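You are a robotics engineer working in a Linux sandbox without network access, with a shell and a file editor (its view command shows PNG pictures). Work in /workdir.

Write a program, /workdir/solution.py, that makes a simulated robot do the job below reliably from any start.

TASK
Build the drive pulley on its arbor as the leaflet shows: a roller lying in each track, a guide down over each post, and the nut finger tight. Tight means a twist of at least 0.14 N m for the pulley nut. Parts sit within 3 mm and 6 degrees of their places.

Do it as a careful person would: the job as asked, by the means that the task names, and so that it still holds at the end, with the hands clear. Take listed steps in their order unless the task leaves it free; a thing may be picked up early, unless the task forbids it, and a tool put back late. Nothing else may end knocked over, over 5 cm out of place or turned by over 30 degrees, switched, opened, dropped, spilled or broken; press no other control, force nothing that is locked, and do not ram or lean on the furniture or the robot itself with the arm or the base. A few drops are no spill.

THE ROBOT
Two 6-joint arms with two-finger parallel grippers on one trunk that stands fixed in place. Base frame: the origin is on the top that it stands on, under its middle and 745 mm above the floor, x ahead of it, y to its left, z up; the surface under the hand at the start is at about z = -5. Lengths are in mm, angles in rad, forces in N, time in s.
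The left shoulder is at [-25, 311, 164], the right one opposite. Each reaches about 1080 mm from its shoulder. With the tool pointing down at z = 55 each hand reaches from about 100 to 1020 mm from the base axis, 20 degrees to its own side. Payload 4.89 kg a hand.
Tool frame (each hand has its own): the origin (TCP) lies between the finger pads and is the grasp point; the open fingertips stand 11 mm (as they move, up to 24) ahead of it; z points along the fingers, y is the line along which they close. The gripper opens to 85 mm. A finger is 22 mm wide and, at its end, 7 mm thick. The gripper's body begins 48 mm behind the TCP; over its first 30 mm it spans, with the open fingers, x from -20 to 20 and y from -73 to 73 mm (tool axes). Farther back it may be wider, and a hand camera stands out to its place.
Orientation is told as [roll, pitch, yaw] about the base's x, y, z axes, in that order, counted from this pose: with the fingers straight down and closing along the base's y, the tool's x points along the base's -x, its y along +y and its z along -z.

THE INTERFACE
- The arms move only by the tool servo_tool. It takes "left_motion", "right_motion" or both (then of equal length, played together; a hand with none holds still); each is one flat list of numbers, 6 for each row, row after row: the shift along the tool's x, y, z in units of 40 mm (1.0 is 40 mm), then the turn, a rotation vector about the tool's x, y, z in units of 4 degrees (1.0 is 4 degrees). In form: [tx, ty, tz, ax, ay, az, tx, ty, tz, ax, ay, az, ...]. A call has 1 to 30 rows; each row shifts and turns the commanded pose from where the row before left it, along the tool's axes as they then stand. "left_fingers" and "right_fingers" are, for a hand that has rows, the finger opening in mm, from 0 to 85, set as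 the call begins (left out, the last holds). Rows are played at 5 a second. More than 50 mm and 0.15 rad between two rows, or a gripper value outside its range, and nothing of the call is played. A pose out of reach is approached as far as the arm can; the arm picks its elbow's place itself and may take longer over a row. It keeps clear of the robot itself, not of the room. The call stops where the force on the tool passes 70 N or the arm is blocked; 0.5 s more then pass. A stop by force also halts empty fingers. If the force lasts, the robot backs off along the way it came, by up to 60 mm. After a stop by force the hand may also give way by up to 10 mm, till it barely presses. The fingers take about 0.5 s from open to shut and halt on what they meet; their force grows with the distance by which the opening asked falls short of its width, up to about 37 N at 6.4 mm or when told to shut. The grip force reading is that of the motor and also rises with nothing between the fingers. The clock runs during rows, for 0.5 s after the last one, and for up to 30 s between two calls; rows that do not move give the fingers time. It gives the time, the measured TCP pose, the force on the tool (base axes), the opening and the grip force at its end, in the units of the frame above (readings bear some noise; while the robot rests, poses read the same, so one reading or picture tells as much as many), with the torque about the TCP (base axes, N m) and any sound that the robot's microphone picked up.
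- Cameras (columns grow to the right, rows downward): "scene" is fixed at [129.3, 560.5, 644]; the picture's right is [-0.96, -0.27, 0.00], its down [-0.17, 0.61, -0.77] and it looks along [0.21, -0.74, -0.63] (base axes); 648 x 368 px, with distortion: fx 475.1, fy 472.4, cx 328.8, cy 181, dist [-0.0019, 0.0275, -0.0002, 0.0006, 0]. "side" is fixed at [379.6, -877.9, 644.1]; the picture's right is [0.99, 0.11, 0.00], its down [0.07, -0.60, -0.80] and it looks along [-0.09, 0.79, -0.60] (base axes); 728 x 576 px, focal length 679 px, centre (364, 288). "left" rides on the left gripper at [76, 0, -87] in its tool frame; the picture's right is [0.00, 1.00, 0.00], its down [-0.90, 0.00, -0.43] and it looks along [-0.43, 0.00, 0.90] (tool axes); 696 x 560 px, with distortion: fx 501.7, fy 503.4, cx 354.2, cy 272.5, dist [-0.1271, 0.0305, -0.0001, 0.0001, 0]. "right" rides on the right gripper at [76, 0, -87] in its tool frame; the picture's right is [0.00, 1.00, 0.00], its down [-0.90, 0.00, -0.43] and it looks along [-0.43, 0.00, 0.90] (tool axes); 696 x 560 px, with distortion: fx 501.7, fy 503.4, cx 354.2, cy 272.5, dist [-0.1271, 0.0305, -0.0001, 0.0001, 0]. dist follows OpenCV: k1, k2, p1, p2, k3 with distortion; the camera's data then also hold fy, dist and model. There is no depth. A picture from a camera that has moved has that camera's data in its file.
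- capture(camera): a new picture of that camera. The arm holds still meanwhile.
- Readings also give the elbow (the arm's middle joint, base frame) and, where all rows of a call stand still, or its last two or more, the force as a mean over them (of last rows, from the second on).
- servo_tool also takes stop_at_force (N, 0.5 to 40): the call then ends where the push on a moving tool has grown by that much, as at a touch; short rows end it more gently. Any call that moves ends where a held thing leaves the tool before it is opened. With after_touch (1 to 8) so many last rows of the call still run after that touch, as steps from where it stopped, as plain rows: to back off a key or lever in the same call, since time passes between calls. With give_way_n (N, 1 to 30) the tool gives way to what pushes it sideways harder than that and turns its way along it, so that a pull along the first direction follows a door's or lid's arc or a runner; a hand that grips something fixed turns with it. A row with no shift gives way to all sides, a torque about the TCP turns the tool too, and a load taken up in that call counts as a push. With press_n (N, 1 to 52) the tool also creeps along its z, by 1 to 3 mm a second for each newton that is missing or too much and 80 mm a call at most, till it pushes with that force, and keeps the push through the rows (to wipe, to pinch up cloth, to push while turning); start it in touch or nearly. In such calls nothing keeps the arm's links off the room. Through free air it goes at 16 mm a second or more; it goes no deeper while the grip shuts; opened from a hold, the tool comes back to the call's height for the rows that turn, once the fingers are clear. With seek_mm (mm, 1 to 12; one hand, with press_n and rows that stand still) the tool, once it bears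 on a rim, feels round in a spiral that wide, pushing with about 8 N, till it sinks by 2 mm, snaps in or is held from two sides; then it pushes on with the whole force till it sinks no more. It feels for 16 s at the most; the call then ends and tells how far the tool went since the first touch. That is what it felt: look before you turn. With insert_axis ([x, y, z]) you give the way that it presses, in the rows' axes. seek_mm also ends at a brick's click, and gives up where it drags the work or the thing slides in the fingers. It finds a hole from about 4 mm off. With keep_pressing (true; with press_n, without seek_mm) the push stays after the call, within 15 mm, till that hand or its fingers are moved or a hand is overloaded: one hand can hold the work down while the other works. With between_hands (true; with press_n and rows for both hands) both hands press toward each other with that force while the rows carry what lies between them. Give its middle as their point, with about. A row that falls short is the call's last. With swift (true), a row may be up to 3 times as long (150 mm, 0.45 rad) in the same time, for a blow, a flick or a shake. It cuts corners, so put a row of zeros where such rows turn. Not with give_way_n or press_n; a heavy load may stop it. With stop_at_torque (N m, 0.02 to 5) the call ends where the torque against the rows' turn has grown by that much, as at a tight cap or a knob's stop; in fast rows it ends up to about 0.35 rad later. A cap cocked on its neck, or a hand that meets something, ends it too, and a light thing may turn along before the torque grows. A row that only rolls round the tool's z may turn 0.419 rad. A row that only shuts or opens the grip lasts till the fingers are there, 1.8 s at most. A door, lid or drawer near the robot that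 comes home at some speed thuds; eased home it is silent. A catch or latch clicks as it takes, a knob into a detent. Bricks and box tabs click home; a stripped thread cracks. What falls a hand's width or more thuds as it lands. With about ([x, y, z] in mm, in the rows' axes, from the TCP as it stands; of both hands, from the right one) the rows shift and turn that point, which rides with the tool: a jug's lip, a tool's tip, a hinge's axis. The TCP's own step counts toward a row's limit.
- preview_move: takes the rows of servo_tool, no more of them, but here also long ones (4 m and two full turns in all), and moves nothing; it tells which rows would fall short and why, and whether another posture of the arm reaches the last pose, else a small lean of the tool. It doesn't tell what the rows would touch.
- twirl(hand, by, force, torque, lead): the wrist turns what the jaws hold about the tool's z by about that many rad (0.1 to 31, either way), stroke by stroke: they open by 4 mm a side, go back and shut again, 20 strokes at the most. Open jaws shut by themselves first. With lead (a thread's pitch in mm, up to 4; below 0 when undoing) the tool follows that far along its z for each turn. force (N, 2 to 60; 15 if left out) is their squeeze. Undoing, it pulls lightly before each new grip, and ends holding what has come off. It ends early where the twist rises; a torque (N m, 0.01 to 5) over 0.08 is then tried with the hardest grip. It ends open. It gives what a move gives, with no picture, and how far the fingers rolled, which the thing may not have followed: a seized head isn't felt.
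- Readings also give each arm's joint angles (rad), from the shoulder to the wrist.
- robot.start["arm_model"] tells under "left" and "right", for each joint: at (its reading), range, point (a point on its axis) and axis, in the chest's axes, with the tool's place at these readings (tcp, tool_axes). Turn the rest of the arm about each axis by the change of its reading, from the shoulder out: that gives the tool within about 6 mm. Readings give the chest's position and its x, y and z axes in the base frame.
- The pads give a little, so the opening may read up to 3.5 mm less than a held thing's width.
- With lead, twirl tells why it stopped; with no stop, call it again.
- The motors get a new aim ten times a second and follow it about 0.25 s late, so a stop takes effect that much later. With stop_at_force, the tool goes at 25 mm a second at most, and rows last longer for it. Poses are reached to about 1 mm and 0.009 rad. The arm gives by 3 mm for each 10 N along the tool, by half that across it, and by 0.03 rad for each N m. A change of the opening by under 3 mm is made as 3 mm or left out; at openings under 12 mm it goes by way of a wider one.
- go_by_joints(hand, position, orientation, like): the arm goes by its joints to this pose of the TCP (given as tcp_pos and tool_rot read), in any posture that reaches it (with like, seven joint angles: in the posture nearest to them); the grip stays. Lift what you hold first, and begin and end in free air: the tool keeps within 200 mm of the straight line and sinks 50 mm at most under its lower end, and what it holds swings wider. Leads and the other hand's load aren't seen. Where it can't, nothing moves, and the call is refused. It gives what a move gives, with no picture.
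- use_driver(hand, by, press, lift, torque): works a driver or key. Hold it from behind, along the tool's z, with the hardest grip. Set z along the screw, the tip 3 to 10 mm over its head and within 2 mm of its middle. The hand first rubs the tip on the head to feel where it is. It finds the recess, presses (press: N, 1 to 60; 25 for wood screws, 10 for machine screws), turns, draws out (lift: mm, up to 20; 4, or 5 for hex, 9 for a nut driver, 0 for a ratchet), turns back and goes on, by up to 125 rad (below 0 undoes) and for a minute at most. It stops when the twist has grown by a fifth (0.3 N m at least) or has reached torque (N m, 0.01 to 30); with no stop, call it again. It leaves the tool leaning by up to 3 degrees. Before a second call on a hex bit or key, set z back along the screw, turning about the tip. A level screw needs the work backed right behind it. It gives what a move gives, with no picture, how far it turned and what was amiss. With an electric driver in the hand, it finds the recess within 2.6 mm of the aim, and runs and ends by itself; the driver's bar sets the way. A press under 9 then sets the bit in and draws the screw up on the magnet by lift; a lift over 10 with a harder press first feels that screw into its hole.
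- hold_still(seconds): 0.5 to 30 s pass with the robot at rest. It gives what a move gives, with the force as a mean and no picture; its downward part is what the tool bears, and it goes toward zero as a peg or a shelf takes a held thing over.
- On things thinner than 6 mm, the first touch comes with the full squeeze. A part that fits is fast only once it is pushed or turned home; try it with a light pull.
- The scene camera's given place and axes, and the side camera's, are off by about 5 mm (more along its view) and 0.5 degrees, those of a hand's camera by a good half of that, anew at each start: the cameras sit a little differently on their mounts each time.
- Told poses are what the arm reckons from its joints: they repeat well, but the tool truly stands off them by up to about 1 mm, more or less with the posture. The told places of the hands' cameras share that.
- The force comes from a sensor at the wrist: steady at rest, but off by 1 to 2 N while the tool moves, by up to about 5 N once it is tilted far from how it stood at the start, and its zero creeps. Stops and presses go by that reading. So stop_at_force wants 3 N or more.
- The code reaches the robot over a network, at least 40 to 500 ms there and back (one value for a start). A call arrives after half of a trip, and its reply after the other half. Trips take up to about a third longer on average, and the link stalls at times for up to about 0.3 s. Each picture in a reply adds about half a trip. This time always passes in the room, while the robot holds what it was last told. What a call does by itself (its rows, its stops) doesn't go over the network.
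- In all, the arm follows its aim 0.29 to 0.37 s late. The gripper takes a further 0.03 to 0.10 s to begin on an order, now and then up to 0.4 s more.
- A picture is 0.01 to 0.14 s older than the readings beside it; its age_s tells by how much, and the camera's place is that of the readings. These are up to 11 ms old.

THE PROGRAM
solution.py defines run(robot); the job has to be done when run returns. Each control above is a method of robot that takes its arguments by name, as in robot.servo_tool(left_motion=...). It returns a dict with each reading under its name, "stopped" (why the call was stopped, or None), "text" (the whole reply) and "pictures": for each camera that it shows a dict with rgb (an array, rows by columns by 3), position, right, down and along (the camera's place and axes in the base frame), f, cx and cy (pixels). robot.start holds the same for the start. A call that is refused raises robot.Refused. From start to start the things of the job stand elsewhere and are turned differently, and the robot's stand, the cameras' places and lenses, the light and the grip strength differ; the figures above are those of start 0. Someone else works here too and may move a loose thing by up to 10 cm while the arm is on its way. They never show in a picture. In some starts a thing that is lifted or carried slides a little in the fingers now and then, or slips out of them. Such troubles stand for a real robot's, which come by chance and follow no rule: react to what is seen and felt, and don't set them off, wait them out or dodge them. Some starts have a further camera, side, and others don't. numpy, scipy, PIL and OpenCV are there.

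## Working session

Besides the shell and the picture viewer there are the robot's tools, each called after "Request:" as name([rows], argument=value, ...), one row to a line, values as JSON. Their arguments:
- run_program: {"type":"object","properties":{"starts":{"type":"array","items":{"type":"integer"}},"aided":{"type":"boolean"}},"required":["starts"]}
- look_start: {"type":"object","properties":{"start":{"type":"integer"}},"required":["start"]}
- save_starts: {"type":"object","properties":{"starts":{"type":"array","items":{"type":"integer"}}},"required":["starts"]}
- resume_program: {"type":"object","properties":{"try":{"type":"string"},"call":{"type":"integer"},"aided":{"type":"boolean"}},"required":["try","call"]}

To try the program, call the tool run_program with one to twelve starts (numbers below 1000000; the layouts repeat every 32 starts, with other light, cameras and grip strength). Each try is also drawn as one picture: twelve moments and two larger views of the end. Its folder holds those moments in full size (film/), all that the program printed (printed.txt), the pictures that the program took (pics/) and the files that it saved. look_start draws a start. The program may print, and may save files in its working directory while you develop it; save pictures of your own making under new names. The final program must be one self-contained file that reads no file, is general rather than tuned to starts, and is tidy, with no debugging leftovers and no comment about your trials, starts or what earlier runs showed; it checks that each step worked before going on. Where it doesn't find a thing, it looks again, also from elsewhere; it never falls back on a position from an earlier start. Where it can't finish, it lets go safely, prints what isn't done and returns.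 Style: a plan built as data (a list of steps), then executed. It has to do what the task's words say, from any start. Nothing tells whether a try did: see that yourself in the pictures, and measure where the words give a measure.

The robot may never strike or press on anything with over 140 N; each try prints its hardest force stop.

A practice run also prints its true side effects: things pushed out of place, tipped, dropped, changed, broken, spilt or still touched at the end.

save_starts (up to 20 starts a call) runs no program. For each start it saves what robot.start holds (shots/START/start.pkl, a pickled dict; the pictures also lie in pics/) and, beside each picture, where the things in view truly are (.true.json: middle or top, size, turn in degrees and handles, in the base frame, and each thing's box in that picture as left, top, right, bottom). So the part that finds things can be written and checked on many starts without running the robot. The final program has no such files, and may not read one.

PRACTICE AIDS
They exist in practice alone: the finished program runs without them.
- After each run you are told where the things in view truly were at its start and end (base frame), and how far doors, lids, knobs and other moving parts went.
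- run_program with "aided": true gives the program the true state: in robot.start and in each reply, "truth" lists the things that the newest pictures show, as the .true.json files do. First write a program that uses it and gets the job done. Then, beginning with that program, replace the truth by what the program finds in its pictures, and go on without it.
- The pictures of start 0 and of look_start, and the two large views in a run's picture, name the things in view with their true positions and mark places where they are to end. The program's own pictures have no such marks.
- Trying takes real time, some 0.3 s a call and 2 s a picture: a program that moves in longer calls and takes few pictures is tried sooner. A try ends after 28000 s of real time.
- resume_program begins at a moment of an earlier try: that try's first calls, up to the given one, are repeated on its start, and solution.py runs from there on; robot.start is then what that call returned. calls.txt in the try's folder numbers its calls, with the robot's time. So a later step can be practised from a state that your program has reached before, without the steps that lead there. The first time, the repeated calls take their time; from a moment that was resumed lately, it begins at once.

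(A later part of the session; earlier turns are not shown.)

```bash
cd /workdir; mkdir -p dev view; cat > dev/sheet.py <<'E'
import sys,cv2,numpy as np
def sheet(paths,out,cols=4,w=480,labels=None):
    ims=[]
    for i,p in enumerate(paths):
        im=cv2.imread(p) if isinstance(p,str) else p.copy()
        im=cv2.resize(im,(w,int(im.shape[0]*w/im.shape[1])),interpolation=cv2.INTER_AREA if w<im.shape[1] else cv2.INTER_CUBIC)
        lab=labels[i] if labels else (p[-28:] if isinstance(p,str) else str(i))
        cv2.putText(im,lab,(3,14),0,0.45,(0,255,255),1)
        ims.append(im)
    h=max(i.shape[0] for i in ims)
    ims=[np.pad(i,((0,h-i.shape[0]),(0,0),(0,0))) for i in ims]
    while len(ims)%cols: ims.append(ims[0]*0)
    cv2.imwrite(out,np.vstack([np.hstack(ims[i:i+cols]) for i in range(0,len(ims),cols)]))
if __name__=='__main__':
    sheet(sys.argv[4:],sys.argv[1],int(sys.argv[2]),int(sys.argv[3]))
E
python3 dev/sheet.py view/a.png 2 500 shots/1/pics/000_left.png shots/1/pics/000_right.png
python3 dev/sheet.py view/b.png 4 480 $(for s in 2 3 4 5 6 7 8 9 10 11 12 13 14 15 16 17; do echo shots/$s/pics/000_scene.png; done)
cat > dev/truth.py <<'E'
import json,glob
def things(s):
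    out={}
    for f in glob.glob(f'/workdir/shots/{s}/pics/*.true.json'):
        for t in json.load(open(f))['things']:
            out[(t['name'],tuple(t.get('centre',t.get('top',[0]))))]=t
    return list(out.values())
E
cd dev; python3 -c "
from truth import *
for s in range(32):
    T=things(s)
    print(s,len(T),' '.join(f\"{t['name'].split()[-1][:4]}({t['centre'][0]:.0f},{t['centre'][1]:.0f},{t['foot_top_z'][0]:.0f}{'T%d'%t['tilt'] if t['tilt'] else ''})\" for t in sorted(T,key=lambda t:t['name'])))
print({(t['name'],tuple(t['size'])) for s in range(32) for t in things(s)})
"
```

```text
0 16 ring(381,-259,13) leaf(582,-225,-5) guid(187,-460,-5) guid(105,-157,-5) guid(90,33,-5) half(183,100,-5) nut(126,-76,-5) wash(369,-308,13) plat(337,93,-5) weig(228,0,-5) weig(232,-102,3) weig(93,-258,-5) weig(193,-95,-5) weig(414,-107,-5) weig(220,-317,3) bush(321,-115,3)
1 15 ring(359,-205,758) guid(453,86,740) guid(433,-144,740) guid(163,-418,740) half(242,105,740) nut(415,-90,740) wash(362,-255,758) plat(290,317,740) weig(141,-131,740) weig(405,-21,740) weig(249,-287,748) weig(215,-133,740) weig(99,-179,740) weig(139,19,740) bush(441,-348,740)
2 16 ring(449,-179,17) leaf(691,22,-1) guid(522,92,-1) guid(330,42,-1) guid(418,-446,-1) half(185,49,-1) nut(296,201,-1) wash(456,-228,17) plat(422,116,-1) weig(274,-64,-1) weig(539,-103,-1) weig(225,-64,-1) weig(163,-65,-1) weig(463,-84,-1) weig(164,-225,-1) bush(405,-288,-1)
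3 16 ring(410,-218,17) leaf(550,-21,-1) guid(164,-205,-1) guid(379,-112,-1) guid(413,-427,-1) half(84,-93,-1) nut(170,65,-1) wash(440,-257,17) plat(252,130,-1) boar(446,-265,-1) weig(215,-13,-1) weig(270,-177,7T1) weig(100,-233,-1) weig(281,-1,-1) weig(445,-114,-1) bush(344,-87,-1)
4 16 ring(467,-152,10) guid(253,38,-8) guid(389,61,-8) guid(245,-352,-8) half(145,226,-8) nut(445,117,-8) wash(479,-201,10) plat(330,164,-8) boar(481,-211,-8) weig(497,-427,-8) weig(343,-101,0) weig(568,-282,-8) weig(499,-39,-8) weig(248,-65,-8) weig(395,-396,-12T121) bush(504,20,-8)
5 16 ring(406,-114,16) leaf(653,36,-2) guid(234,-10,-2) guid(490,67,-2) guid(326,110,-2) half(113,84,-2) nut(430,19,-2) wash(419,-163,16) plat(325,205,-2) weig(136,-60,-2) weig(370,-295,-2) weig(542,-120,-2) weig(228,43,-2) weig(379,18,6) weig(225,-72,-2) bush(479,-40,-2)
6 16 ring(433,-190,11) leaf(634,67,-7) guid(164,-246,-7) guid(372,131,-7) guid(471,-86,-7) half(189,6,-7) nut(317,46,-7) wash(443,-239,11) plat(273,256,-7) weig(265,90,-7) weig(414,15,-7T180) weig(552,-227,-7) weig(270,-327,1) weig(103,-175,-7) weig(463,6,-7) bush(495,54,-7)
7 16 ring(475,-221,17) guid(232,-210,-1) guid(575,-193,-1) guid(316,-57,-1) half(188,11,-1) nut(434,71,-1) wash(482,-271,17) plat(549,224,-1) boar(483,-281,-1) weig(324,-137,-1) weig(506,-118,-1) weig(555,-300,-1) weig(557,-229,-1) weig(525,-30,-1) weig(445,-78,7) bush(209,-131,-1)
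8 16 ring(416,-131,11) leaf(526,30,-7) guid(229,-278,-7) guid(73,70,-7) guid(-49,70,-7) half(216,68,-7) nut(164,231,-7) wash(447,-171,11) plat(236,284,-7) weig(293,-171,2T4) weig(288,-95,1) weig(182,-288,-7) weig(424,-363,-7) weig(377,-399,-7) weig(273,-388,-7) bush(94,-245,-7)
9 16 ring(463,-206,15) leaf(667,-34,-3) guid(126,-75,-3) guid(501,-24,-3) guid(237,-328,-3) half(240,158,-3) nut(377,50,-3) wash(476,-255,15) plat(419,173,-3) weig(604,-334,-3) weig(456,18,-3) weig(209,-106,-3) weig(490,-69,-3) weig(173,-168,-3) weig(312,-59,5) bush(271,-109,-3)
10 16 ring(436,-272,15) leaf(697,-230,-3) guid(286,146,-3) guid(483,-174,-3) guid(550,-293,-3) half(233,-7,-3) nut(505,198,-3) wash(433,-322,15) plat(491,63,-3) weig(311,-150,-3T90) weig(433,-133,5) weig(521,-245,-3) weig(285,-142,-3T3) weig(504,-97,-3) weig(181,-117,-3) bush(288,-457,-3)
11 16 ring(436,-238,14) leaf(633,-103,-4) guid(250,150,-4) guid(227,-87,-4) guid(447,-55,-4) half(454,238,-4) nut(443,-168,-4) wash(417,-285,14) plat(363,72,-4) weig(150,-19,-4) weig(50,-232,-4) weig(314,-349,-4) weig(220,-31,-4T90) weig(306,-41,4) weig(164,-64,-4) bush(289,-171,-8T90)
12 16 ring(393,-312,10) leaf(649,-81,-8) guid(164,-189,-8) guid(117,-200,-8) guid(213,-203,-8) half(154,-58,-8) nut(480,61,-8) wash(405,-360,10) plat(366,25,-8) weig(410,-105,-8) weig(124,-278,-8) weig(462,-193,-8) weig(73,-253,-8) weig(472,-108,-8) weig(280,-74,-8) bush(188,-494,-8)
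13 16 ring(442,-186,16) leaf(664,69,-2) guid(217,17,-2) guid(264,-5,-2) guid(207,-252,-2) half(207,139,-2) nut(424,279,-2) wash(445,-236,16) plat(393,139,-2) weig(252,-253,-2) weig(609,-306,-2) weig(225,-80,-2) weig(142,-224,-2) weig(186,-141,-2) weig(371,12,6) bush(485,-91,-2)
14 16 ring(416,-128,11) leaf(662,116,-7) guid(495,6,-7) guid(217,129,-7) guid(311,73,-7) half(115,128,-7) nut(359,276,-7) wash(422,-177,11) plat(414,156,-7) weig(329,32,1) weig(527,-181,-7) weig(557,-299,-7) weig(223,-34,-7) weig(457,-57,-7) weig(333,-358,-7) bush(255,8,-10T90)
15 16 ring(344,-238,9) leaf(620,-73,-9) guid(304,237,-9) guid(172,5,-9) guid(413,-27,-9) half(150,160,-9) nut(269,144,-9) wash(316,-279,9) plat(406,132,-9) weig(432,-92,-9) weig(382,-70,-9) weig(136,-50,-9) weig(268,49,-9) weig(8,-128,-9) weig(135,-268,-1) bush(188,-130,-9)
16 16 ring(406,-265,11) leaf(645,-79,-7) guid(340,-12,-7) guid(261,-146,-7) guid(186,-196,-7) half(205,-11,-7) nut(203,-153,-7) wash(402,-315,11) plat(468,116,-7) weig(347,-389,-7T90) weig(293,-342,1) weig(221,-460,-7) weig(132,-291,-7) weig(326,-127,1) weig(385,-478,-7) bush(537,-353,-7)
17 16 ring(401,-125,15) leaf(640,58,-3) guid(367,306,-3) guid(244,18,-3) guid(486,-139,-3) half(186,148,-3) nut(115,256,-3) wash(410,-174,15) plat(365,188,-3) weig(316,-149,5) weig(128,21,-3) weig(460,-18,-3) weig(141,-176,-3) weig(159,-318,-3) weig(250,-55,-3T90) bush(140,-131,-3)
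18 16 ring(415,-251,10) leaf(691,-167,-8) guid(199,-168,-8) guid(251,89,-8) guid(427,-169,-8) half(138,4,-8) nut(297,-12,-8) wash(413,-301,10) plat(425,182,-8) weig(255,-139,-8) weig(331,-71,-2T101) weig(422,-90,0) weig(199,-215,-8) weig(491,-206,-8) weig(264,-468,-8) bush(262,-75,-8)
19 16 ring(411,-159,11) leaf(592,-125,-7) guid(99,102,-7) guid(320,82,-7) guid(191,-357,-7) half(207,239,-7) nut(69,49,-7) wash(397,-207,11) plat(415,31,-7) weig(408,-397,-7) weig(33,-174,-7) weig(343,-404,-7) weig(156,-301,1) weig(116,-9,-7) weig(190,-29,-7) bush(268,-163,1)
20 16 ring(334,-358,16) leaf(549,-366,-2) guid(357,-22,-2) guid(82,-125,-2) guid(164,-61,-2) half(238,21,-2) nut(152,-217,-2) wash(325,-407,16) plat(461,-47,-2) weig(215,-173,-2) weig(398,-284,-2) weig(126,-328,-2) weig(232,-277,-2T90) weig(205,-233,-2) weig(321,-556,-2) bush(264,-391,-5T64)
21 16 ring(485,-209,12) leaf(558,102,-6) guid(224,150,-6) guid(212,-354,-6) guid(507,-53,-6) half(159,-37,-6) nut(428,50,-6) wash(521,-244,12) plat(278,37,-6) weig(439,-444,-6) weig(239,-35,-8T23) weig(260,-203,-6) weig(445,-56,-6) weig(220,-128,-6) weig(435,-224,-6T89) bush(364,-65,-6)
22 16 ring(439,-34,16) leaf(643,66,-2) guid(245,128,-2) guid(134,115,-2) guid(174,170,-2) half(230,262,-2) nut(418,373,-2) wash(408,-73,16) plat(452,216,-2) weig(329,231,-2) weig(121,40,-2) weig(193,73,-2) weig(496,105,-2) weig(285,-288,-2) weig(323,-212,-2) bush(273,15,6)
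23 16 ring(371,-188,15) leaf(610,-20,-3) guid(150,-221,-3) guid(433,-40,-3) guid(146,-371,-3) half(124,180,-3) nut(206,-32,-3) wash(373,-238,15) plat(295,145,-3) weig(234,-388,-3) weig(461,-166,-3) weig(132,29,-3) weig(184,-110,-3) weig(171,-207,-3T90) weig(414,-105,-3) bush(339,-224,3T90)
24 16 ring(463,-268,12) leaf(697,-38,-6) guid(565,-283,-6) guid(503,-58,-6) guid(529,15,-6) half(235,9,-6) nut(400,198,-6) wash(470,-317,12) plat(409,88,-6) weig(508,-168,-6) weig(314,-124,-10T135) weig(585,-328,-6) weig(260,-258,2) weig(367,-391,1T79) weig(448,-21,-6) bush(415,-170,2)
25 16 ring(518,-176,15) leaf(536,88,-3) guid(320,-298,-3) guid(223,-335,-3) guid(547,-82,-3) half(133,-183,-3) nut(253,-107,-3) wash(558,-205,15) plat(241,45,-3) weig(404,-477,-3) weig(325,-252,-6T31) weig(537,-330,3T159) weig(411,-139,5) weig(289,-137,-3T90) weig(364,-351,-3) bush(373,-93,-3)
26 16 ring(405,-127,14) leaf(647,-43,-4) guid(517,-76,-4) guid(481,-224,-4) guid(103,-39,-4) half(205,251,-4) nut(174,-74,-4) wash(411,-177,14) plat(412,215,-4) weig(202,-329,-4) weig(273,-355,-4) weig(409,-41,-4) weig(179,128,-4) weig(264,106,-4) weig(376,-7,4) bush(458,-15,-4)
27 16 ring(425,-252,12) leaf(673,-57,-6) guid(303,-93,-6) guid(368,-6,-6) guid(150,-202,-6) half(152,50,-6) nut(177,-67,-6) wash(425,-302,12) plat(409,98,-6) weig(401,-449,-6) weig(231,-150,-6) weig(352,-216,2) weig(545,-106,-6) weig(262,-439,-6) weig(281,-129,-6) bush(124,-157,-6)
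28 16 ring(346,-161,9) leaf(613,-65,-9) guid(226,-47,-9) guid(482,-94,-9) guid(446,-250,-9) half(97,195,-9) nut(366,253,-9) wash(345,-211,9) plat(309,139,-9) weig(132,-13,-9) weig(318,-63,-1) weig(168,19,-9) weig(416,-43,-9) weig(386,50,-9) weig(436,-288,-9) bush(244,-115,-14T69)
29 16 ring(444,-305,10) leaf(663,-242,-8) guid(368,20,-8) guid(360,-245,-8) guid(214,86,-8) half(177,-62,-8) nut(459,-164,-8) wash(441,-355,10) plat(468,14,-8) weig(128,-311,-8) weig(154,-226,-8) weig(475,-241,-8) weig(464,-94,-8) weig(346,-427,-8) weig(426,-226,-8) bush(247,-463,-8)
30 16 ring(418,-249,15) leaf(570,-73,-3) guid(279,-534,-3) guid(321,-71,-3) guid(217,-32,-3) half(88,-178,-3) nut(155,-6,-3) wash(455,-283,15) plat(101,110,-3) weig(219,-134,-3) weig(332,-504,-3) weig(311,-299,-3T90) weig(543,-393,-3) weig(224,-290,-3) weig(324,-178,5) bush(482,-528,-3)
31 16 ring(373,-309,11) leaf(627,-206,-7) guid(191,-155,-7) guid(364,5,-7) guid(343,-512,-7) half(244,-33,-7) nut(260,130,-7) wash(372,-359,11) plat(457,137,-7) weig(243,-499,-7) weig(487,-62,-7) weig(137,-289,-7) weig(482,-139,-7) weig(199,-378,1) weig(305,-218,1) bush(422,-233,-7)
{('pulley half', (114.0, 114.0, 43.0)), ('nylon guide', (16.0, 20.0, 17.0)), ('leaflet', (420.0, 193.0, 265.0)), ('steel bush', (22.0, 22.0, 34.0)), ('roller weight', (17.0, 20.0, 20.0)), ('pulley washer', (28.0, 28.0, 2.0)), ('ring board', (190.0, 70.0, 18.0)), ('black spacer ring', (38.0, 38.0, 3.0)), ('ramp plate', (102.0, 101.0, 12.0)), ('pulley nut', (19.0, 22.0, 12.0))}
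```

View /workdir/view/a.png

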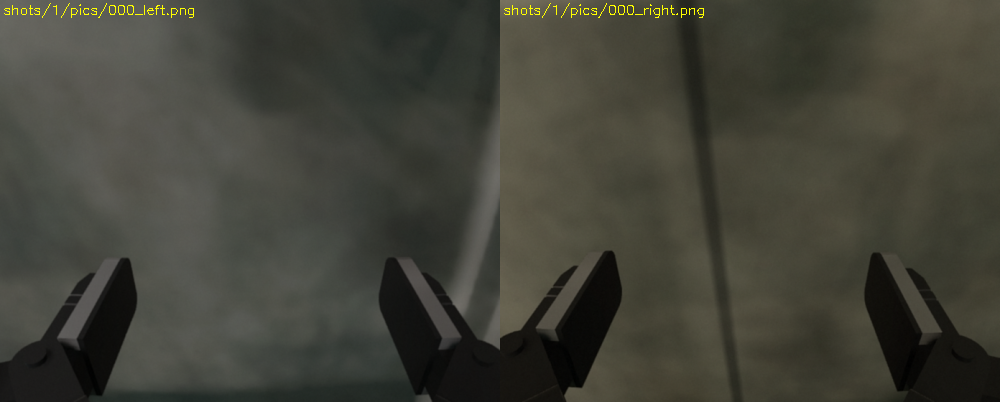

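View /workdir/view/b.png

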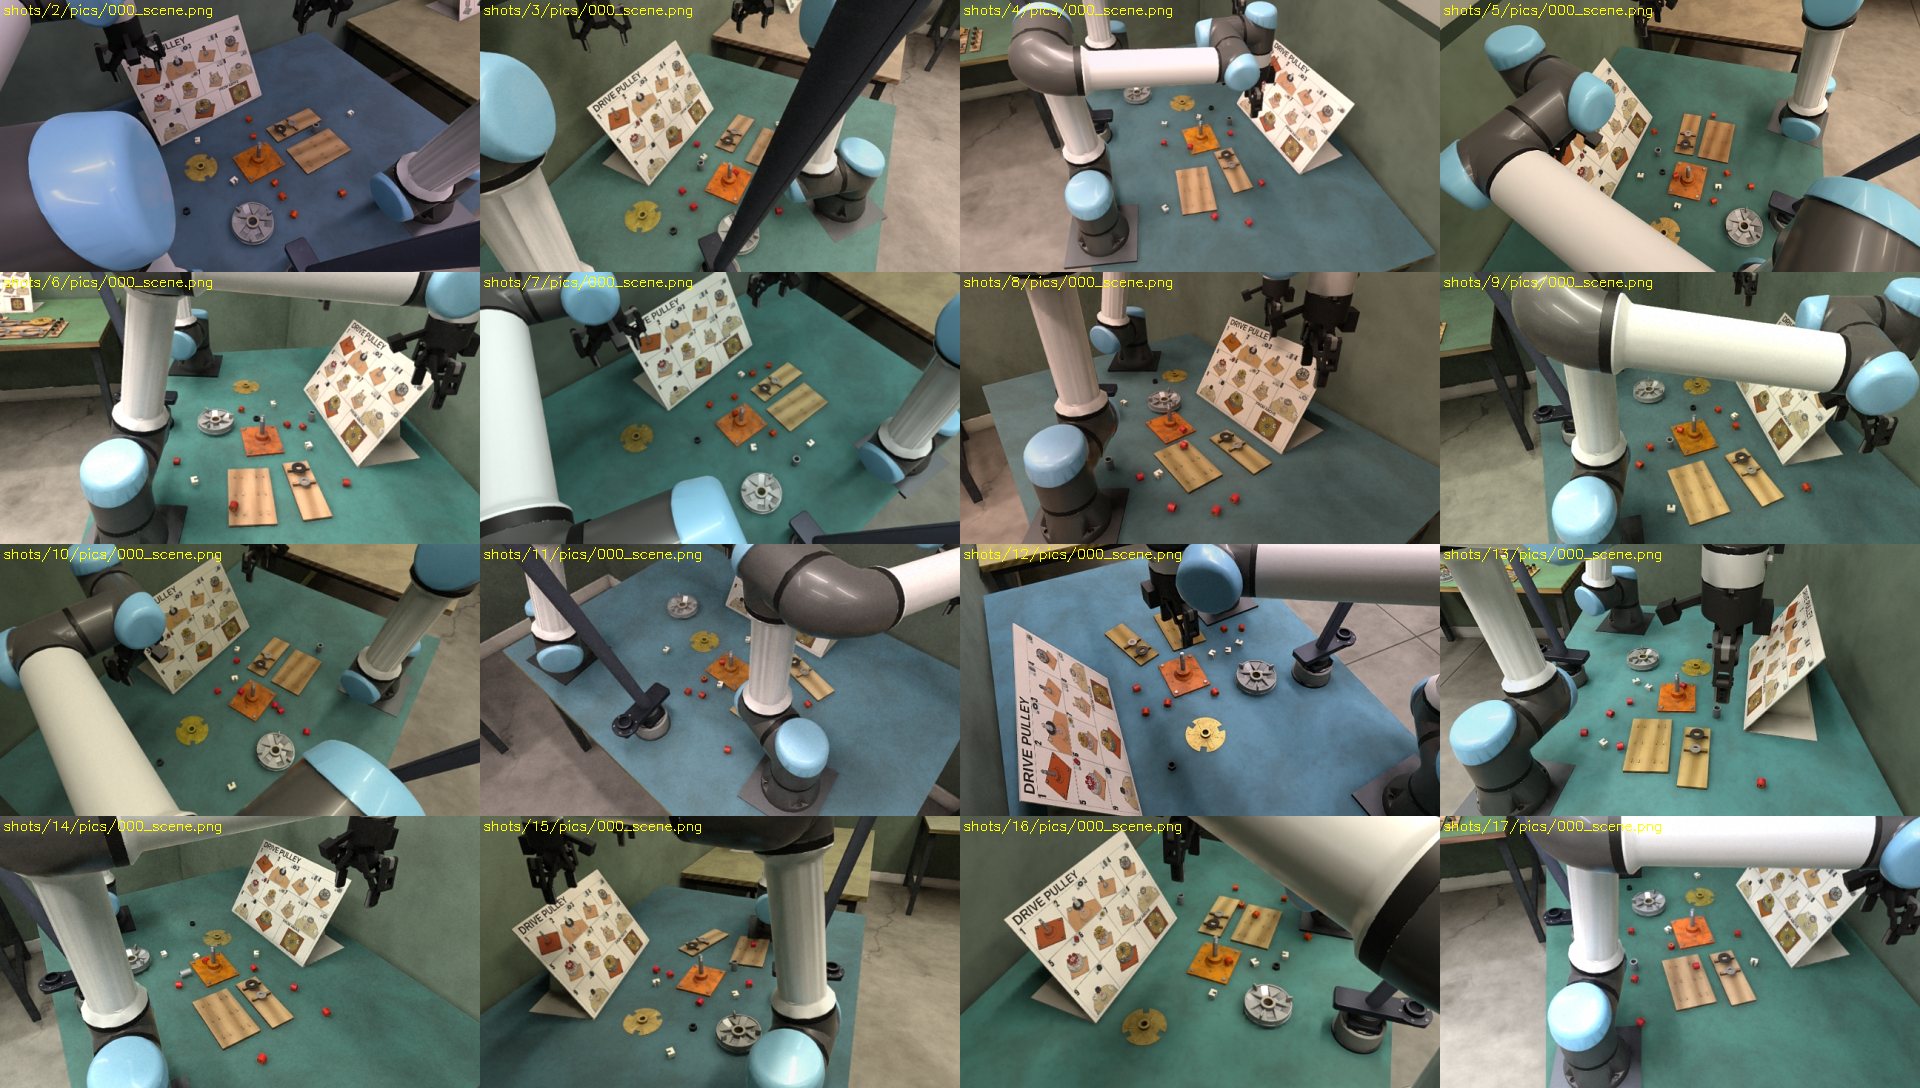

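```bash
cd /workdir; cat > dev/base.py <<'E'
import numpy as np, cv2, pickle, json
from scipy.spatial.transform import Rotation as Rot
DOWN=np.diag([-1.,1.,-1.])
def rpy(r,p,y): return Rot.from_euler('xyz',[r,p,y]).as_matrix()@DOWN
class Rig:
    def __init__(s,robot):
        s.robot=robot; s.last=robot.start; s.n=0
    def pose(s,h):
        return np.array(s.last[h+'_tcp_pos'],float), rpy(*s.last[h+'_tool_rot'])
    def rows(s,p0,R0,p1,R1,step=40,turn=0.12):
        rv=Rot.from_matrix(R0.T@R1).as_rotvec()
        n=max(1,int(np.ceil(max(np.linalg.norm(p1-p0)/step,np.linalg.norm(rv)/turn))))
        out=[]
        for i in range(n):
            R=R0@Rot.from_rotvec(rv*i/n).as_matrix()
            out.append(list(R.T@(p1-p0)/n/40)+list(np.degrees(rv)/n/4))
        return out
    def servo(s,h,rows,fingers=None,**kw):
        a={h+'_motion':[float(v) for r in rows for v in r]}
        if fingers is not None: a[h+'_fingers']=fingers
        s.last=s.robot.servo_tool(**a,**kw)
        return s.last
    def go(s,h,p,R=None,fingers=None,step=40,turn=0.12,**kw):
        p0,R0=s.pose(h)
        R=R0 if R is None else R
        p=np.array(p,float)
        rows=s.rows(p0,R0,p,R,step,turn)
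        for i in range(0,len(rows),30):
            r=s.servo(h,rows[i:i+30],fingers,**kw)
            if r['stopped']: break
        q,Q=s.pose(h)
        print('go',h,p.round(1),'err',(q-p).round(1),np.round(Rot.from_matrix(R.T@Q).as_rotvec(),4),'F',r[h+'_force'],'open',r[h+'_opening'],r[h+'_finger_force'],'t',r['clock'],r['stopped'],list(r.get('pictures',{})))
        return r
    def snap(s,cam,name=None):
        r=s.robot.capture(camera=cam)
        pic=r['pictures'][cam]
        s.n+=1
        d=dict(pic); d['truth']=r.get('truth'); d['reading']={k:v for k,v in s.last.items() if k not in('pictures','truth')}
        pickle.dump(d,open(f'{name or "snap%03d"%s.n}.pkl','wb'))
        return r
E
cat > dev/e1.py <<'E'
def look(g,h,target,dist,yaw=0,pitch=0.444):
    R=rpy(0,0,yaw)@Rot.from_rotvec([0,pitch,0]).as_matrix()
    along=R@np.array([-0.4295,0,0.903])
    cam=np.array(target,float)-dist*along
    p=cam-R@np.array([76,0,-87.])
    return p,R
def run(robot):
    g=Rig(robot)
    print(json.dumps(robot.start['truth']))
    r=g.go('right',[380,-520,330],rpy(0,0,0))
    print(r['text'])
    for name,t,d in [('arbor',[280,-110,30],230),('half',[183,100,20],180),('plate',[337,93,5],170),('guide',[90,33,5],180)]:
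        p,R=look(g,'left',t,d)
        g.go('left',[p[0],p[1],200],R)
        g.go('left',p,R)
        r=g.snap('left',name)
        print(r['text'], list(r))
        p,R=look(g,'left',t,d+10,pitch=-0.2)
        if name!='guide':
            g.go('left',p,R)
            g.snap('left',name+'2')
        g.go('left',[p[0],p[1],200],R)
    # leaflet
    n=np.array([np.cos(np.radians(-19)),np.sin(np.radians(-19)),0]); u=np.array([-n[1],n[0],0])
    for a in (120,0,-120):
      for b,z in ((45,190),(-35,80)):
        t=np.array([582,-225,z])+a*u+b*n
        p,R=look(g,'left',t,230,yaw=np.radians(-19),pitch=-0.4)
        g.go('left',p,R)
        g.snap('left')
E
cat dev/base.py dev/e1.py > solution.py
```

```text
(no output)
```

Request:
run_program(starts=[0], aided=true)

```text
start 0: the program ran to its end; ended at 42 s after 35 calls; force stops 0; side effects: none; picture: runs/004_start0/film.png
truly, at the start (base frame, mm): black spacer ring middle [381.0, -259.0, 15.0], turned -104.0 degrees; steel bush middle [321.0, -115.0, 21.0], turned 70.0 degrees; pulley half middle [183.0, 100.0, 17.0], turned -95.0 degrees; ramp plate middle [337.0, 93.0, 2.0], turned -11.0 degrees; pulley washer middle [369.0, -308.0, 15.0], turned -104.0 degrees; roller weight middle [228.0, 0.0, 5.0], turned 62.0 degrees; roller weight middle [232.0, -102.0, 13.0], turned -179.0 degrees; roller weight middle [93.0, -258.0, 5.0], turned 122.0 degrees; roller weight middle [193.0, -95.0, 5.0], turned -61.0 degrees; roller weight middle [414.0, -107.0, 5.0], turned -114.0 degrees; roller weight middle [220.0, -317.0, 13.0], turned -74.0 degrees; nylon guide middle [187.0, -460.0, 4.0], turned -87.0 degrees; nylon guide middle [105.0, -157.0, 4.0], turned -171.0 degrees; nylon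 guide middle [90.0, 33.0, 4.0], turned 95.0 degrees; pulley nut middle [126.0, -76.0, 1.0], turned -170.0 degrees; leaflet middle [582.0, -225.0, 128.0], turned -109.0 degrees
truly, at the end (base frame, mm): black spacer ring middle [381.0, -259.0, 15.0], turned -104.0 degrees; steel bush middle [321.0, -115.0, 21.0], turned 70.0 degrees; pulley half middle [183.0, 100.0, 17.0], turned -95.0 degrees; ramp plate middle [337.0, 93.0, 2.0], turned -11.0 degrees; pulley washer middle [369.0, -308.0, 15.0], turned -104.0 degrees; roller weight middle [228.0, 0.0, 5.0], turned 62.0 degrees; roller weight middle [232.0, -102.0, 13.0], turned -179.0 degrees; roller weight middle [93.0, -258.0, 5.0], turned 122.0 degrees; roller weight middle [193.0, -95.0, 5.0], turned -61.0 degrees; roller weight middle [414.0, -107.0, 5.0], turned -114.0 degrees; roller weight middle [220.0, -317.0, 13.0], turned -74.0 degrees; nylon guide middle [187.0, -460.0, 4.0], turned -87.0 degrees; nylon guide middle [105.0, -157.0, 4.0], turned -171.0 degrees; nylon guide middle [90.0, 33.0, 4.0], turned 95.0 degrees; pulley nut middle [126.0, -76.0, 1.0], turned -170.0 degrees; leaflet middle [582.0, -225.0, 128.0], turned -109.0 degrees
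   151.8] err [ 0.4 -0.2  1. ] [ 0.0002 -0.001  -0.0039] F [0.1, 0.1, 0.2] open 85.0 0.0 t 7.0 None []
go left [ 227.7 -110.   200. ] err [-0.5 -0.2 -1.3] [-0.001   0.001   0.0049] F [-0.2, -0.3, -0.2] open 85.0 0.0 t 8.4 None []
go left [214.3 100.  200. ] err [-0.3  0.1  0.5] [ 0.0049  0.001  -0.0018] F [-0.2, 0.6, -0.7] open 85.0 0.0 t 10.4 None []
go left [214.3 100.   88.8] err [-0.1  0.1 -0.3] [-0.0041  0.003  -0.0018] F [-0.3, 0.6, -0.7] open 85.0 0.1 t 11.9 None []
taken ['stopped', 'text', 'taken', 'truth', 'pictures']
go left [160.7 100.  101.8] err [0.5 0.6 0.2] [-0.002 -0.006 -0.   ] F [0.0, -0.4, 0.8] open 85.0 0.0 t 14.1 None []
go left [160.7 100.  200. ] err [-0.   0.6 -0.7] [ 0.005  0.003 -0.   ] F [-0.1, -0.3, 0.5] open 85.0 0.1 t 15.7 None []
go left [368.3  93.  200. ] err [-0.4 -0.5  0.6] [-0.0079  0.002   0.0018] F [-0.3, 0.3, -0.5] open 85.0 0.0 t 17.7 None []
go left [368.3  93.   63.8] err [ 0.8 -0.3  0.2] [ 0.0013 -0.001  -0.0027] F [-0.7, 0.0, -0.8] open 85.0 0.0 t 19.2 None []
taken ['stopped', 'text', 'taken', 'truth', 'pictures']
go left [320.7  93.   78.8] err [0.7 0.1 0. ] [ 0.0042 -0.     -0.0039] F [0.0, -0.3, 0.1] open 85.0 0.0 t 21.4 None []
go left [320.7  93.  200. ] err [-0.5 -0.3 -0.7] [-0.0024  0.001  -0.002 ] F [-0.2, -0.2, -0.2] open 85.0 0.0 t 23.2 None []
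go left [121.3  33.  200. ] err [ 0.2  0.9 -0.3] [-0.0013 -0.006   0.0027] F [-0.1, 0.5, -1.0] open 85.0 0.0 t 25.3 None []
go left [121.3  33.   73.8] err [-0.6  0.1 -0.2] [-0.0049  0.003   0.0018] F [-0.7, 0.2, -0.1] open 85.0 0.0 t 26.9 None []
taken ['stopped', 'text', 'taken', 'truth', 'pictures']
go left [ 67.7  33.  200. ] err [-0.3 -0.2  0.9] [ 0.0066  0.001  -0.002 ] F [-0.1, -0.2, -0.1] open 85.0 0.0 t 29.1 None []
go left [ 599.3 -104.1  292.3] err [ 0.5  0.5 -0.1] [-0.0022  0.002  -0.0006] F [-0.2, -0.3, -0.2] open 85.0 0.1 t 32.6 None []
go left [523.7 -78.  182.3] err [-0.4  0.6 -0.3] [-0.0006 -0.003  -0.0015] F [0.2, -0.4, 0.5] open 85.0 0.1 t 34.4 None []
go left [ 560.3 -217.5  292.3] err [-0.9 -0.5 -1.1] [-0.0028  0.002   0.0004] F [0.2, -0.6, -0.3] open 85.0 0.0 t 36.4 None []
go left [ 484.6 -191.5  182.3] err [0.3 0.2 0.2] [-0.0006 -0.003  -0.0015] F [0.2, -0.6, 0.1] open 85.0 0.1 t 38.2 None []
go left [ 521.2 -331.   292.3] err [-0.7 -0.4  0.5] [0.0041 0.     0.005 ] F [0.5, -0.2, 0.3] open 85.0 0.0 t 40.2 None []
go left [ 445.6 -304.9  182.3] err [ 0.6 -0.6  0.3] [-0.0026  0.     -0.0015] F [0.3, -0.8, 0.5] open 85.0 0.1 t 42.0 None []
```

```bash
cd /workdir; R=runs/004_start0; ls $R $R/pics; sed -n 2,40p $R/printed.txt | cut -c1-300; head -5 $R/calls.txt | cut -c1-300; python3 - <<'E'
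import pickle,cv2,sys
sys.path.insert(0,'dev')
from sheet import sheet
R='runs/004_start0/'
L=lambda n:pickle.load(open(R+n+'.pkl','rb'))['rgb'][:,:,::-1].copy()
import glob,os
ns=sorted(os.path.basename(f)[:-4] for f in glob.glob(R+'snap*.pkl'))
sheet([L(n)[::-1,::-1].copy() for n in ns[0::2]+ns[1::2]],'view/a.png',3,660)
sheet([L(n) for n in ['arbor','half','plate','arbor2','half2','plate2']],'view/b.png',3,660)
E
```

```text
runs/004_start0:
arbor.pkl
arbor2.pkl
calls.txt
film
film.png
guide.pkl
half.pkl
half2.pkl
pics
plate.pkl
plate2.pkl
printed.txt
snap008.pkl
snap009.pkl
snap010.pkl
snap011.pkl
snap012.pkl
snap013.pkl
solution.py

runs/004_start0/pics:
000_left.json
000_left.png
000_right.json
000_right.png
000_scene.json
000_scene.png
000_side.json
000_side.png
004_left.json
004_left.png
007_left.json
007_left.png
011_left.json
011_left.png
014_left.json
014_left.png
019_left.json
019_left.png
021_left.json
021_left.png
026_left.json
026_left.png
030_left.json
030_left.png
032_left.json
032_left.png
034_left.json
034_left.png
037_left.json
037_left.png
039_left.json
039_left.png
041_left.json
041_left.png
go right [ 380. -520.  330.] err [-0.4  0.3  0.5] [-0.002 -0.003 -0.002] F [0.1, -0.6, -0.7] open 85.0 0.1 t 1.6 None []
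clock: 1.6
left_tcp_pos: [388.3, -7.7, 377.7]
left_tool_rot: [0.0, 0.0, 0.0]
left_force: [0.1, -0.2, -0.1]
left_ft_torque: [0.03, 0.01, 0.0]
left_opening: 85.0
left_finger_force: 0.1
left_joint angles: [0.665, 0.073, 0.0, 1.414, 1.489, 1.571, 0.665]
left_elbow: [79.8, 395.1, 587.9]
right_tcp_pos: [379.6, -519.7, 330.5]
right_tool_rot: [0.002, -0.003, 0.002]
right_force: [0.1, -0.6, -0.7]
right_ft_torque: [0.07, 0.02, -0.01]
right_opening: 85.0
right_finger_force: 0.1
right_joint angles: [-0.716, -0.45, 0.0, 1.955, 1.506, 1.567, -0.719]
right_elbow: [-75.0, -293.0, 547.0]
right joints allow a turn about the tool's z of: [3.665, -2.269]
chest position: [-0.0, 0.0, 164.1]
chest axes: [[1.0, -0.0001, 0.0], [0.0001, 1.0, 0.0], [0.0, 0.0, 1.0]]
go left [ 311.3 -110.   200. ] err [ 0.  -0.3  0.6] [-0.0021 -0.001   0.0045] F [-0.3, 0.6, -1.1] open 85.0 0.0 t 3.5 None []
go left [ 311.3 -110.   148.8] err [-0.3  0.  -0.3] [ 0.0033  0.001  -0.0027] F [-0.6, 0.6, -0.9] open 85.0 0.0 t 4.7 None []
taken ['stopped', 'text', 'taken', 'truth', 'pictures']
go left [ 227.7 -110.   151.8] err [ 0.4 -0.2  1. ] [ 0.0002 -0.001  -0.0039] F [0.1, 0.1, 0.2] open 85.0 0.0 t 7.0 None []
go left [ 227.7 -110.   200. ] err [-0.5 -0.2 -1.3] [-0.001   0.001   0.0049] F [-0.2, -0.3, -0.2] open 85.0 0.0 t 8.4 None []
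go left [214.3 100.  200. ] err [-0.3  0.1  0.5] [ 0.0049  0.001  -0.0018] F [-0.2, 0.6, -0.7] open 85.0 0.0 t 10.4 None []
go left [214.3 100.   88.8] err [-0.1  0.1 -0.3] [-0.0041  0.003  -0.0018] F [-0.3, 0.6, -0.7] open 85.0 0.1 t 11.9 None []
taken ['stopped', 'text', 'taken', 'truth', 'pictures']
go left [160.7 100.  101.8] err [0.5 0.6 0.2] [-0.002 -0.006 -0.   ] F [0.0, -0.4, 0.8] open 85.0 0.0 t 14.1 None []
go left [160.7 100.  200. ] err [-0.   0.6 -0.7] [ 0.005  0.003 -0.   ] F [-0.1, -0.3, 0.5] open 85.0 0.1 t 15.7 None []
go left [368.3  93.  200. ] err [-0.4 -0.5  0.6] [-0.0079  0.002   0.0018] F [-0.3, 0.3, -0.5] open 85.0 0.0 t 17.7 None []
go left [368.3  93.   63.8] err [ 0.8 -0.3  0.2] [ 0.0013 -0.001  -0.0027] F [-0.7, 0.0, -0.8] open 85.0 0.0 t 19.2 None []
taken ['stopped', 'text', 'taken', 'truth', 'pictures']
go left [320.7  93.   78.8] err [0.7 0.1 0. ] [ 0.0042 -0.     -0.0039] F [0.0, -0.3, 0.1] open 85.0 0.0 t 21.4 None []
go left [320.7  93.  200. ] err [-0.5 -0.3 -0.7] [-0.0024  0.001  -0.002 ] F [-0.2, -0.2, -0.2] open 85.0 0.0 t 23.2 None []
go left [121.3  33.  200. ] err [ 0.2  0.9 -0.3] [-0.0013 -0.006   0.0027] F [-0.1, 0.5, -1.0] open 85.0 0.0 t 25.3 None []
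go left [121.3  33.   73.8] err [-0.6  0.1 -0.2] [-0.0049  0.003   0.0018] F [-0.7, 0.2, -0.1] open 85.0 0.0 t 26.9 None []
taken ['stopped', 'text', 'taken', 'truth', 'pictures']
1 1.6 s servo_tool
2 3.5 s servo_tool
3 4.7 s servo_tool
4 4.8 s capture
5 7.0 s servo_tool
```

View /workdir/view/a.png

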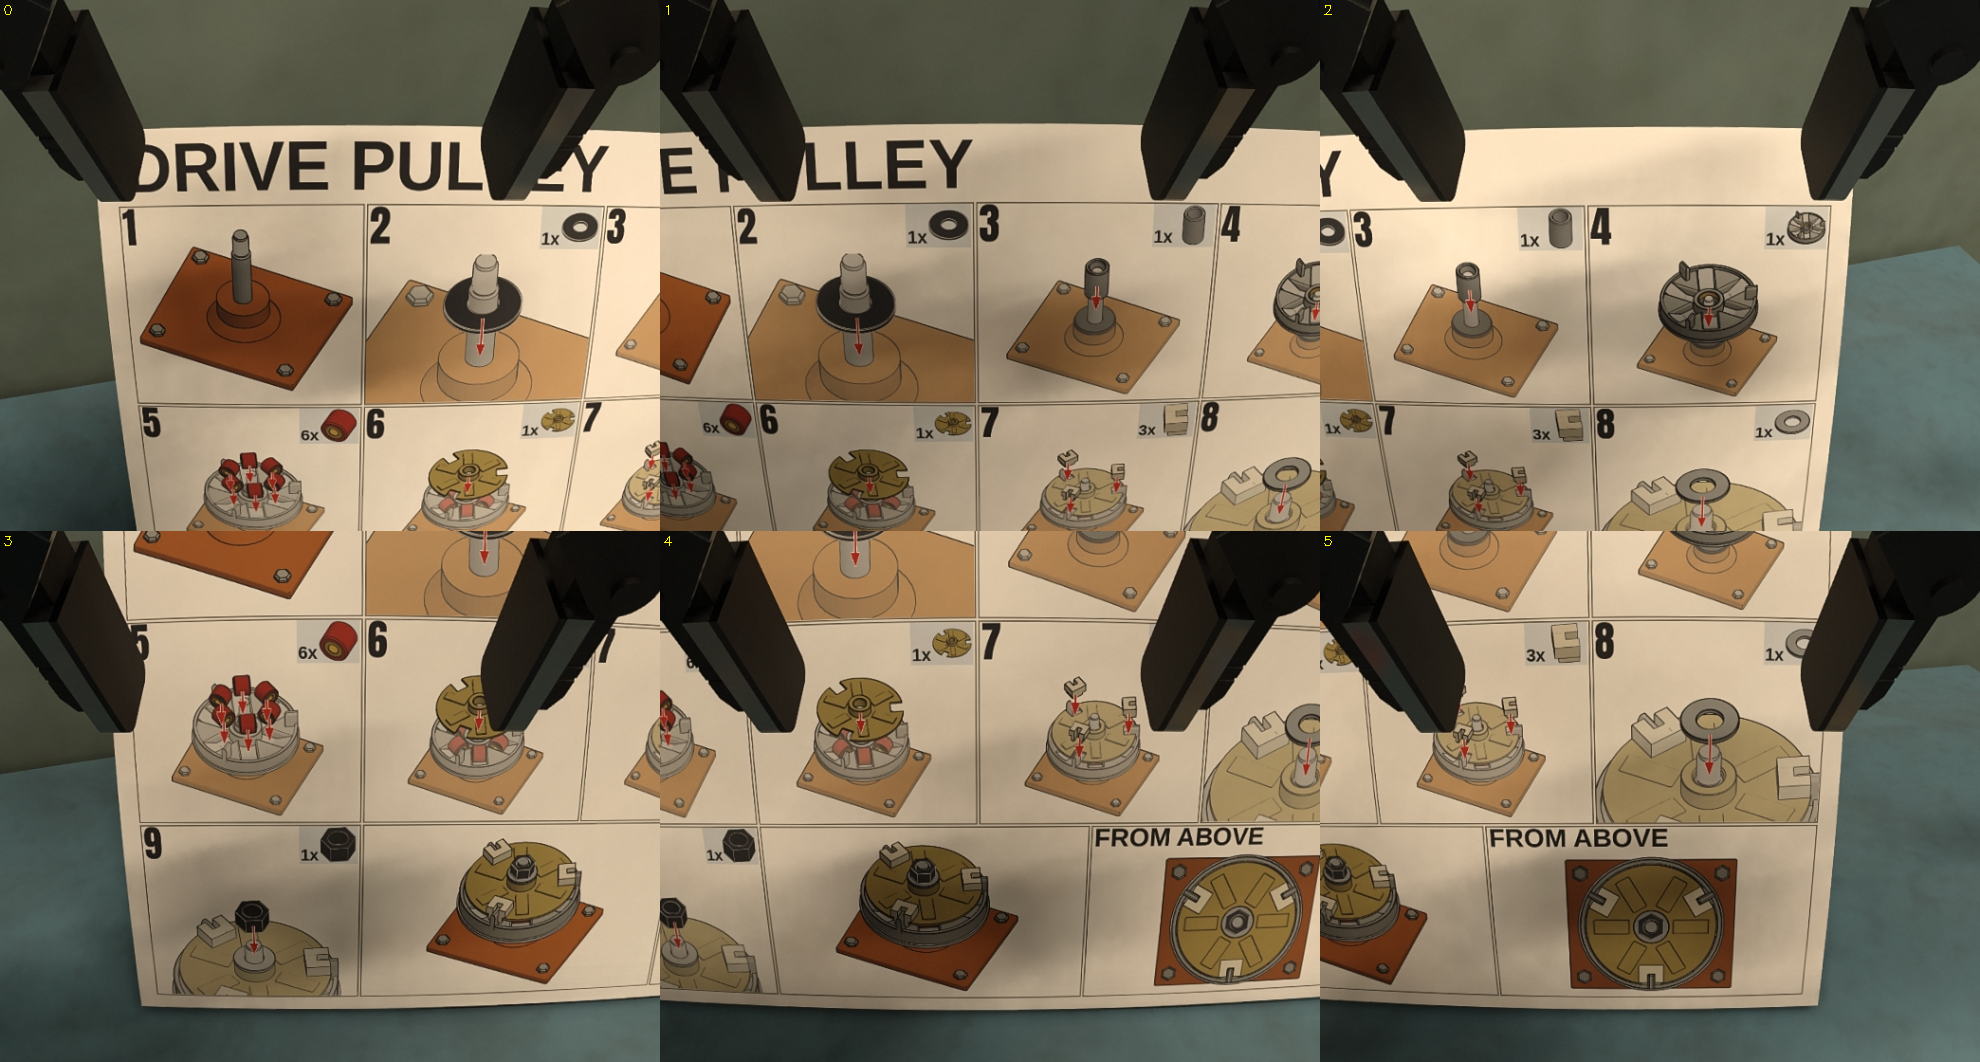

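View /workdir/view/b.png

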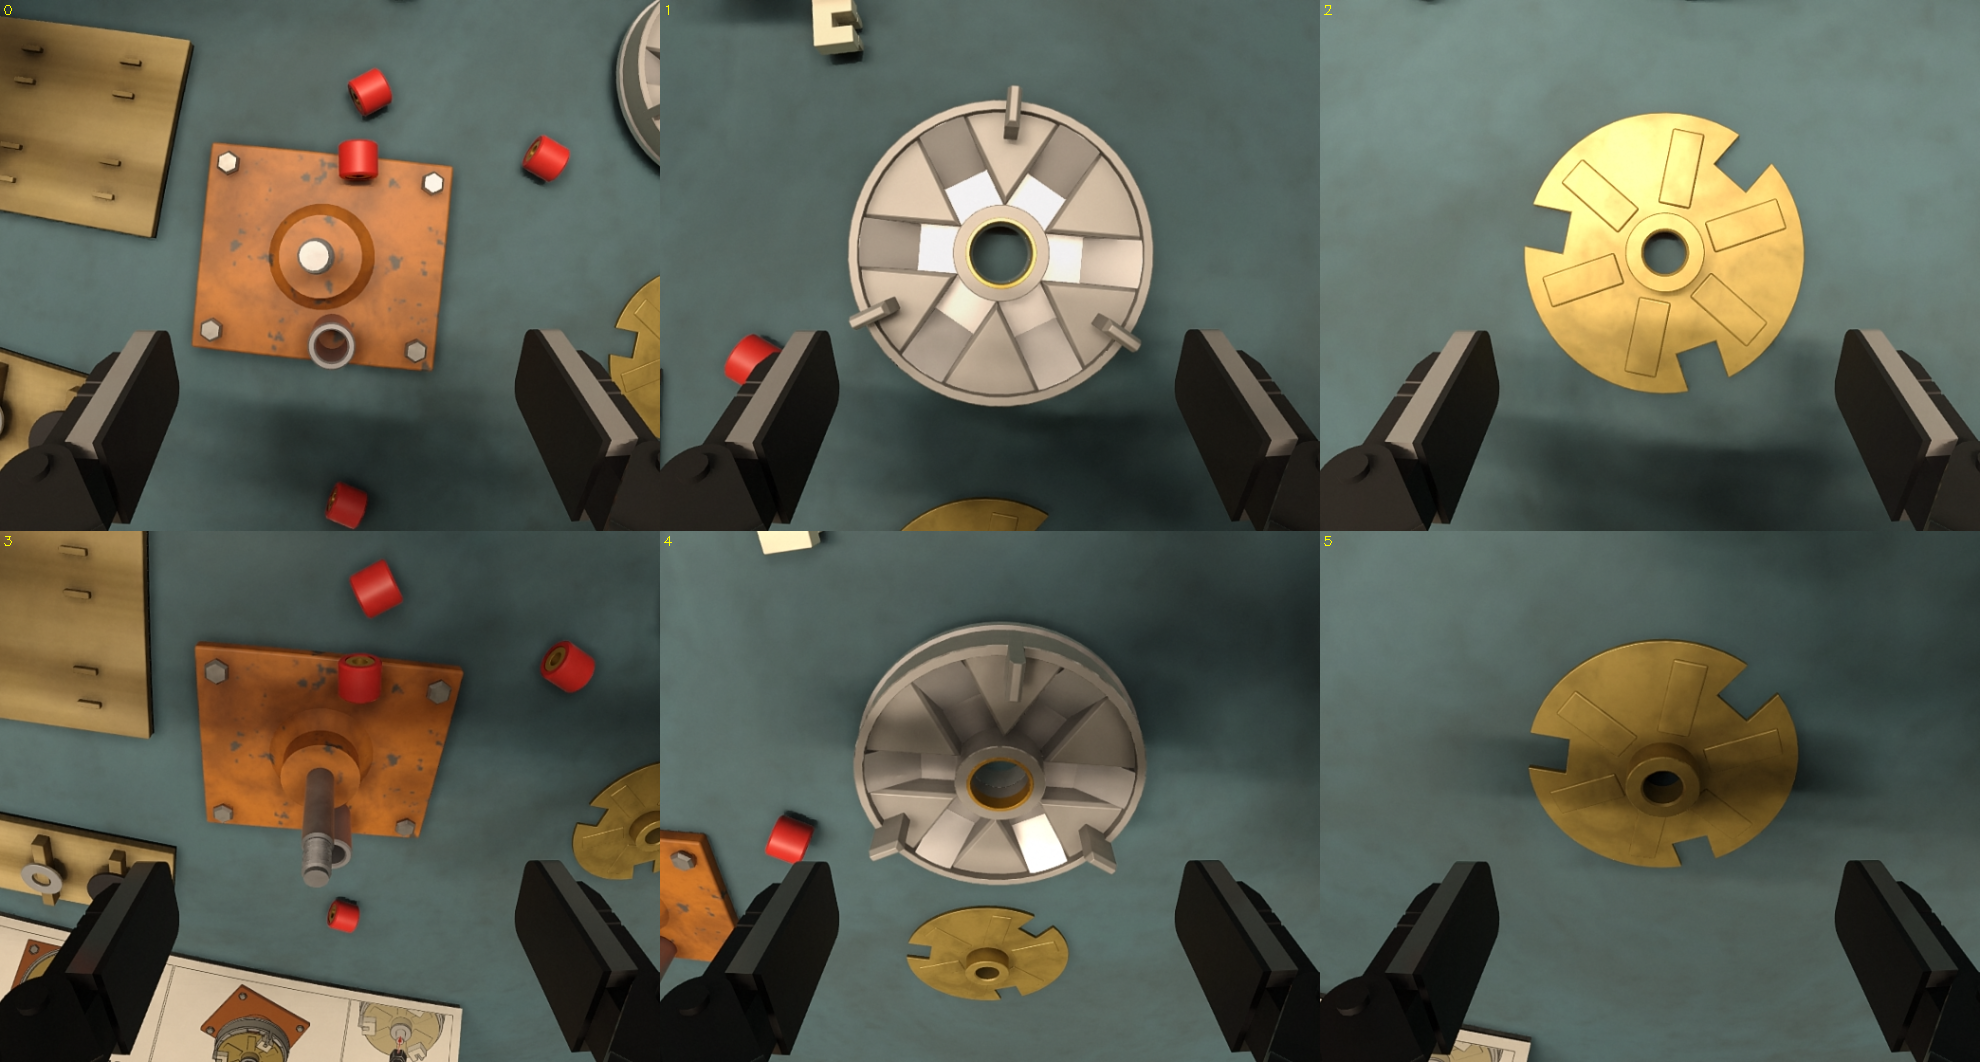

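```bash
cd /workdir
cat > dev/e1.py <<'E'
def look(g,h,target,dist,yaw=0,pitch=0.444):
    R=rpy(0,0,yaw)@Rot.from_rotvec([0,pitch,0]).as_matrix()
    along=R@np.array([-0.4295,0,0.903])
    cam=np.array(target,float)-dist*along
    p=cam-R@np.array([76,0,-87.])
    return p,R
def view(g,h,name,t,d,yaw,pitch):
    p,R=look(g,h,t,d,yaw,pitch)
    q,Q=g.pose(h)
    g.go(h,[q[0],q[1],max(q[2],170)])
    g.go(h,[p[0],p[1],max(p[2],170)],R)
    g.go(h,p,R)
    g.servo(h,[[0]*6])
    g.snap(h,name)
def run(robot):
    g=Rig(robot)
    r=g.go('right',[380,-520,330],rpy(0,0,0))
    g.go('left',[380,100,300])
    for i,(yaw,pitch) in enumerate([(0,-0.92),(0,-0.6),(0.8,-0.5),(0.8,-0.2),(1.6,-0.3),(1.6,0.444),(-1.3,0),(0,0.444)]):
        view(g,'left','half%d'%i,[454,238,20],150,yaw,pitch)
    for i,(yaw,pitch) in enumerate([(-0.5,-0.7),(0,0.444),(1.5,0),(-1.5,0)]):
        view(g,'left','plate%d'%i,[363,72,10],150,yaw,pitch)
    for i,(yaw,pitch,d) in enumerate([(0,-0.6,100),(-0.8,-0.6,100),(1.6,-0.6,100),(0.5,-0.2,100),(0,0.444,130)]):
        view(g,'left','guide%d'%i,[250,150,10],d,yaw,pitch)
    for i,(yaw,pitch,d) in enumerate([(-1.5,-0.9,150),(0,-0.5,150),(0,0.444,200)]):
        view(g,'left','arbor%d'%i,[333,-85,45],d,yaw,pitch)
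    g.go('left',[300,100,300],rpy(0,0,0))
    for i,(yaw,pitch,d) in enumerate([(0,-0.6,130),(1.2,-0.6,130),(0,0.444,150)]):
        view(g,'right','ring%d'%i,[427,-260,15],d,yaw,pitch)
    for i,(yaw,pitch,d) in enumerate([(1.2,-0.5,110),(0,0.3,140)]):
        view(g,'right','nut%d'%i,[443,-168,5],d,yaw,pitch)
    view(g,'right','bush0',[289,-171,5],150,1.2,0)
    g.go('right',[300,-200,250],rpy(0,0,0))
    p,R=look(g,'left',[300,-200,330],330,-np.pi/2,-(np.pi/2-0.444))
    g.go('left',p,R); g.snap('left','gripA')
    g.go('right',[300,-200,250],rpy(0,0,np.pi/2));g.snap('left','gripB')
    g.go('right',[300,-120,320],rpy(0,0,np.pi/2))
    for o in (85,60,45,36,28,20,10,0):
        r=g.servo('right',[[0]*6]*3,o); print(o,r['right_opening'],r['right_tcp_pos'],r['right_finger_force'],r['clock']); g.snap('left','grip%02d'%o)
E
cat dev/base.py dev/e1.py > solution.py
```

```text
(no output)
```

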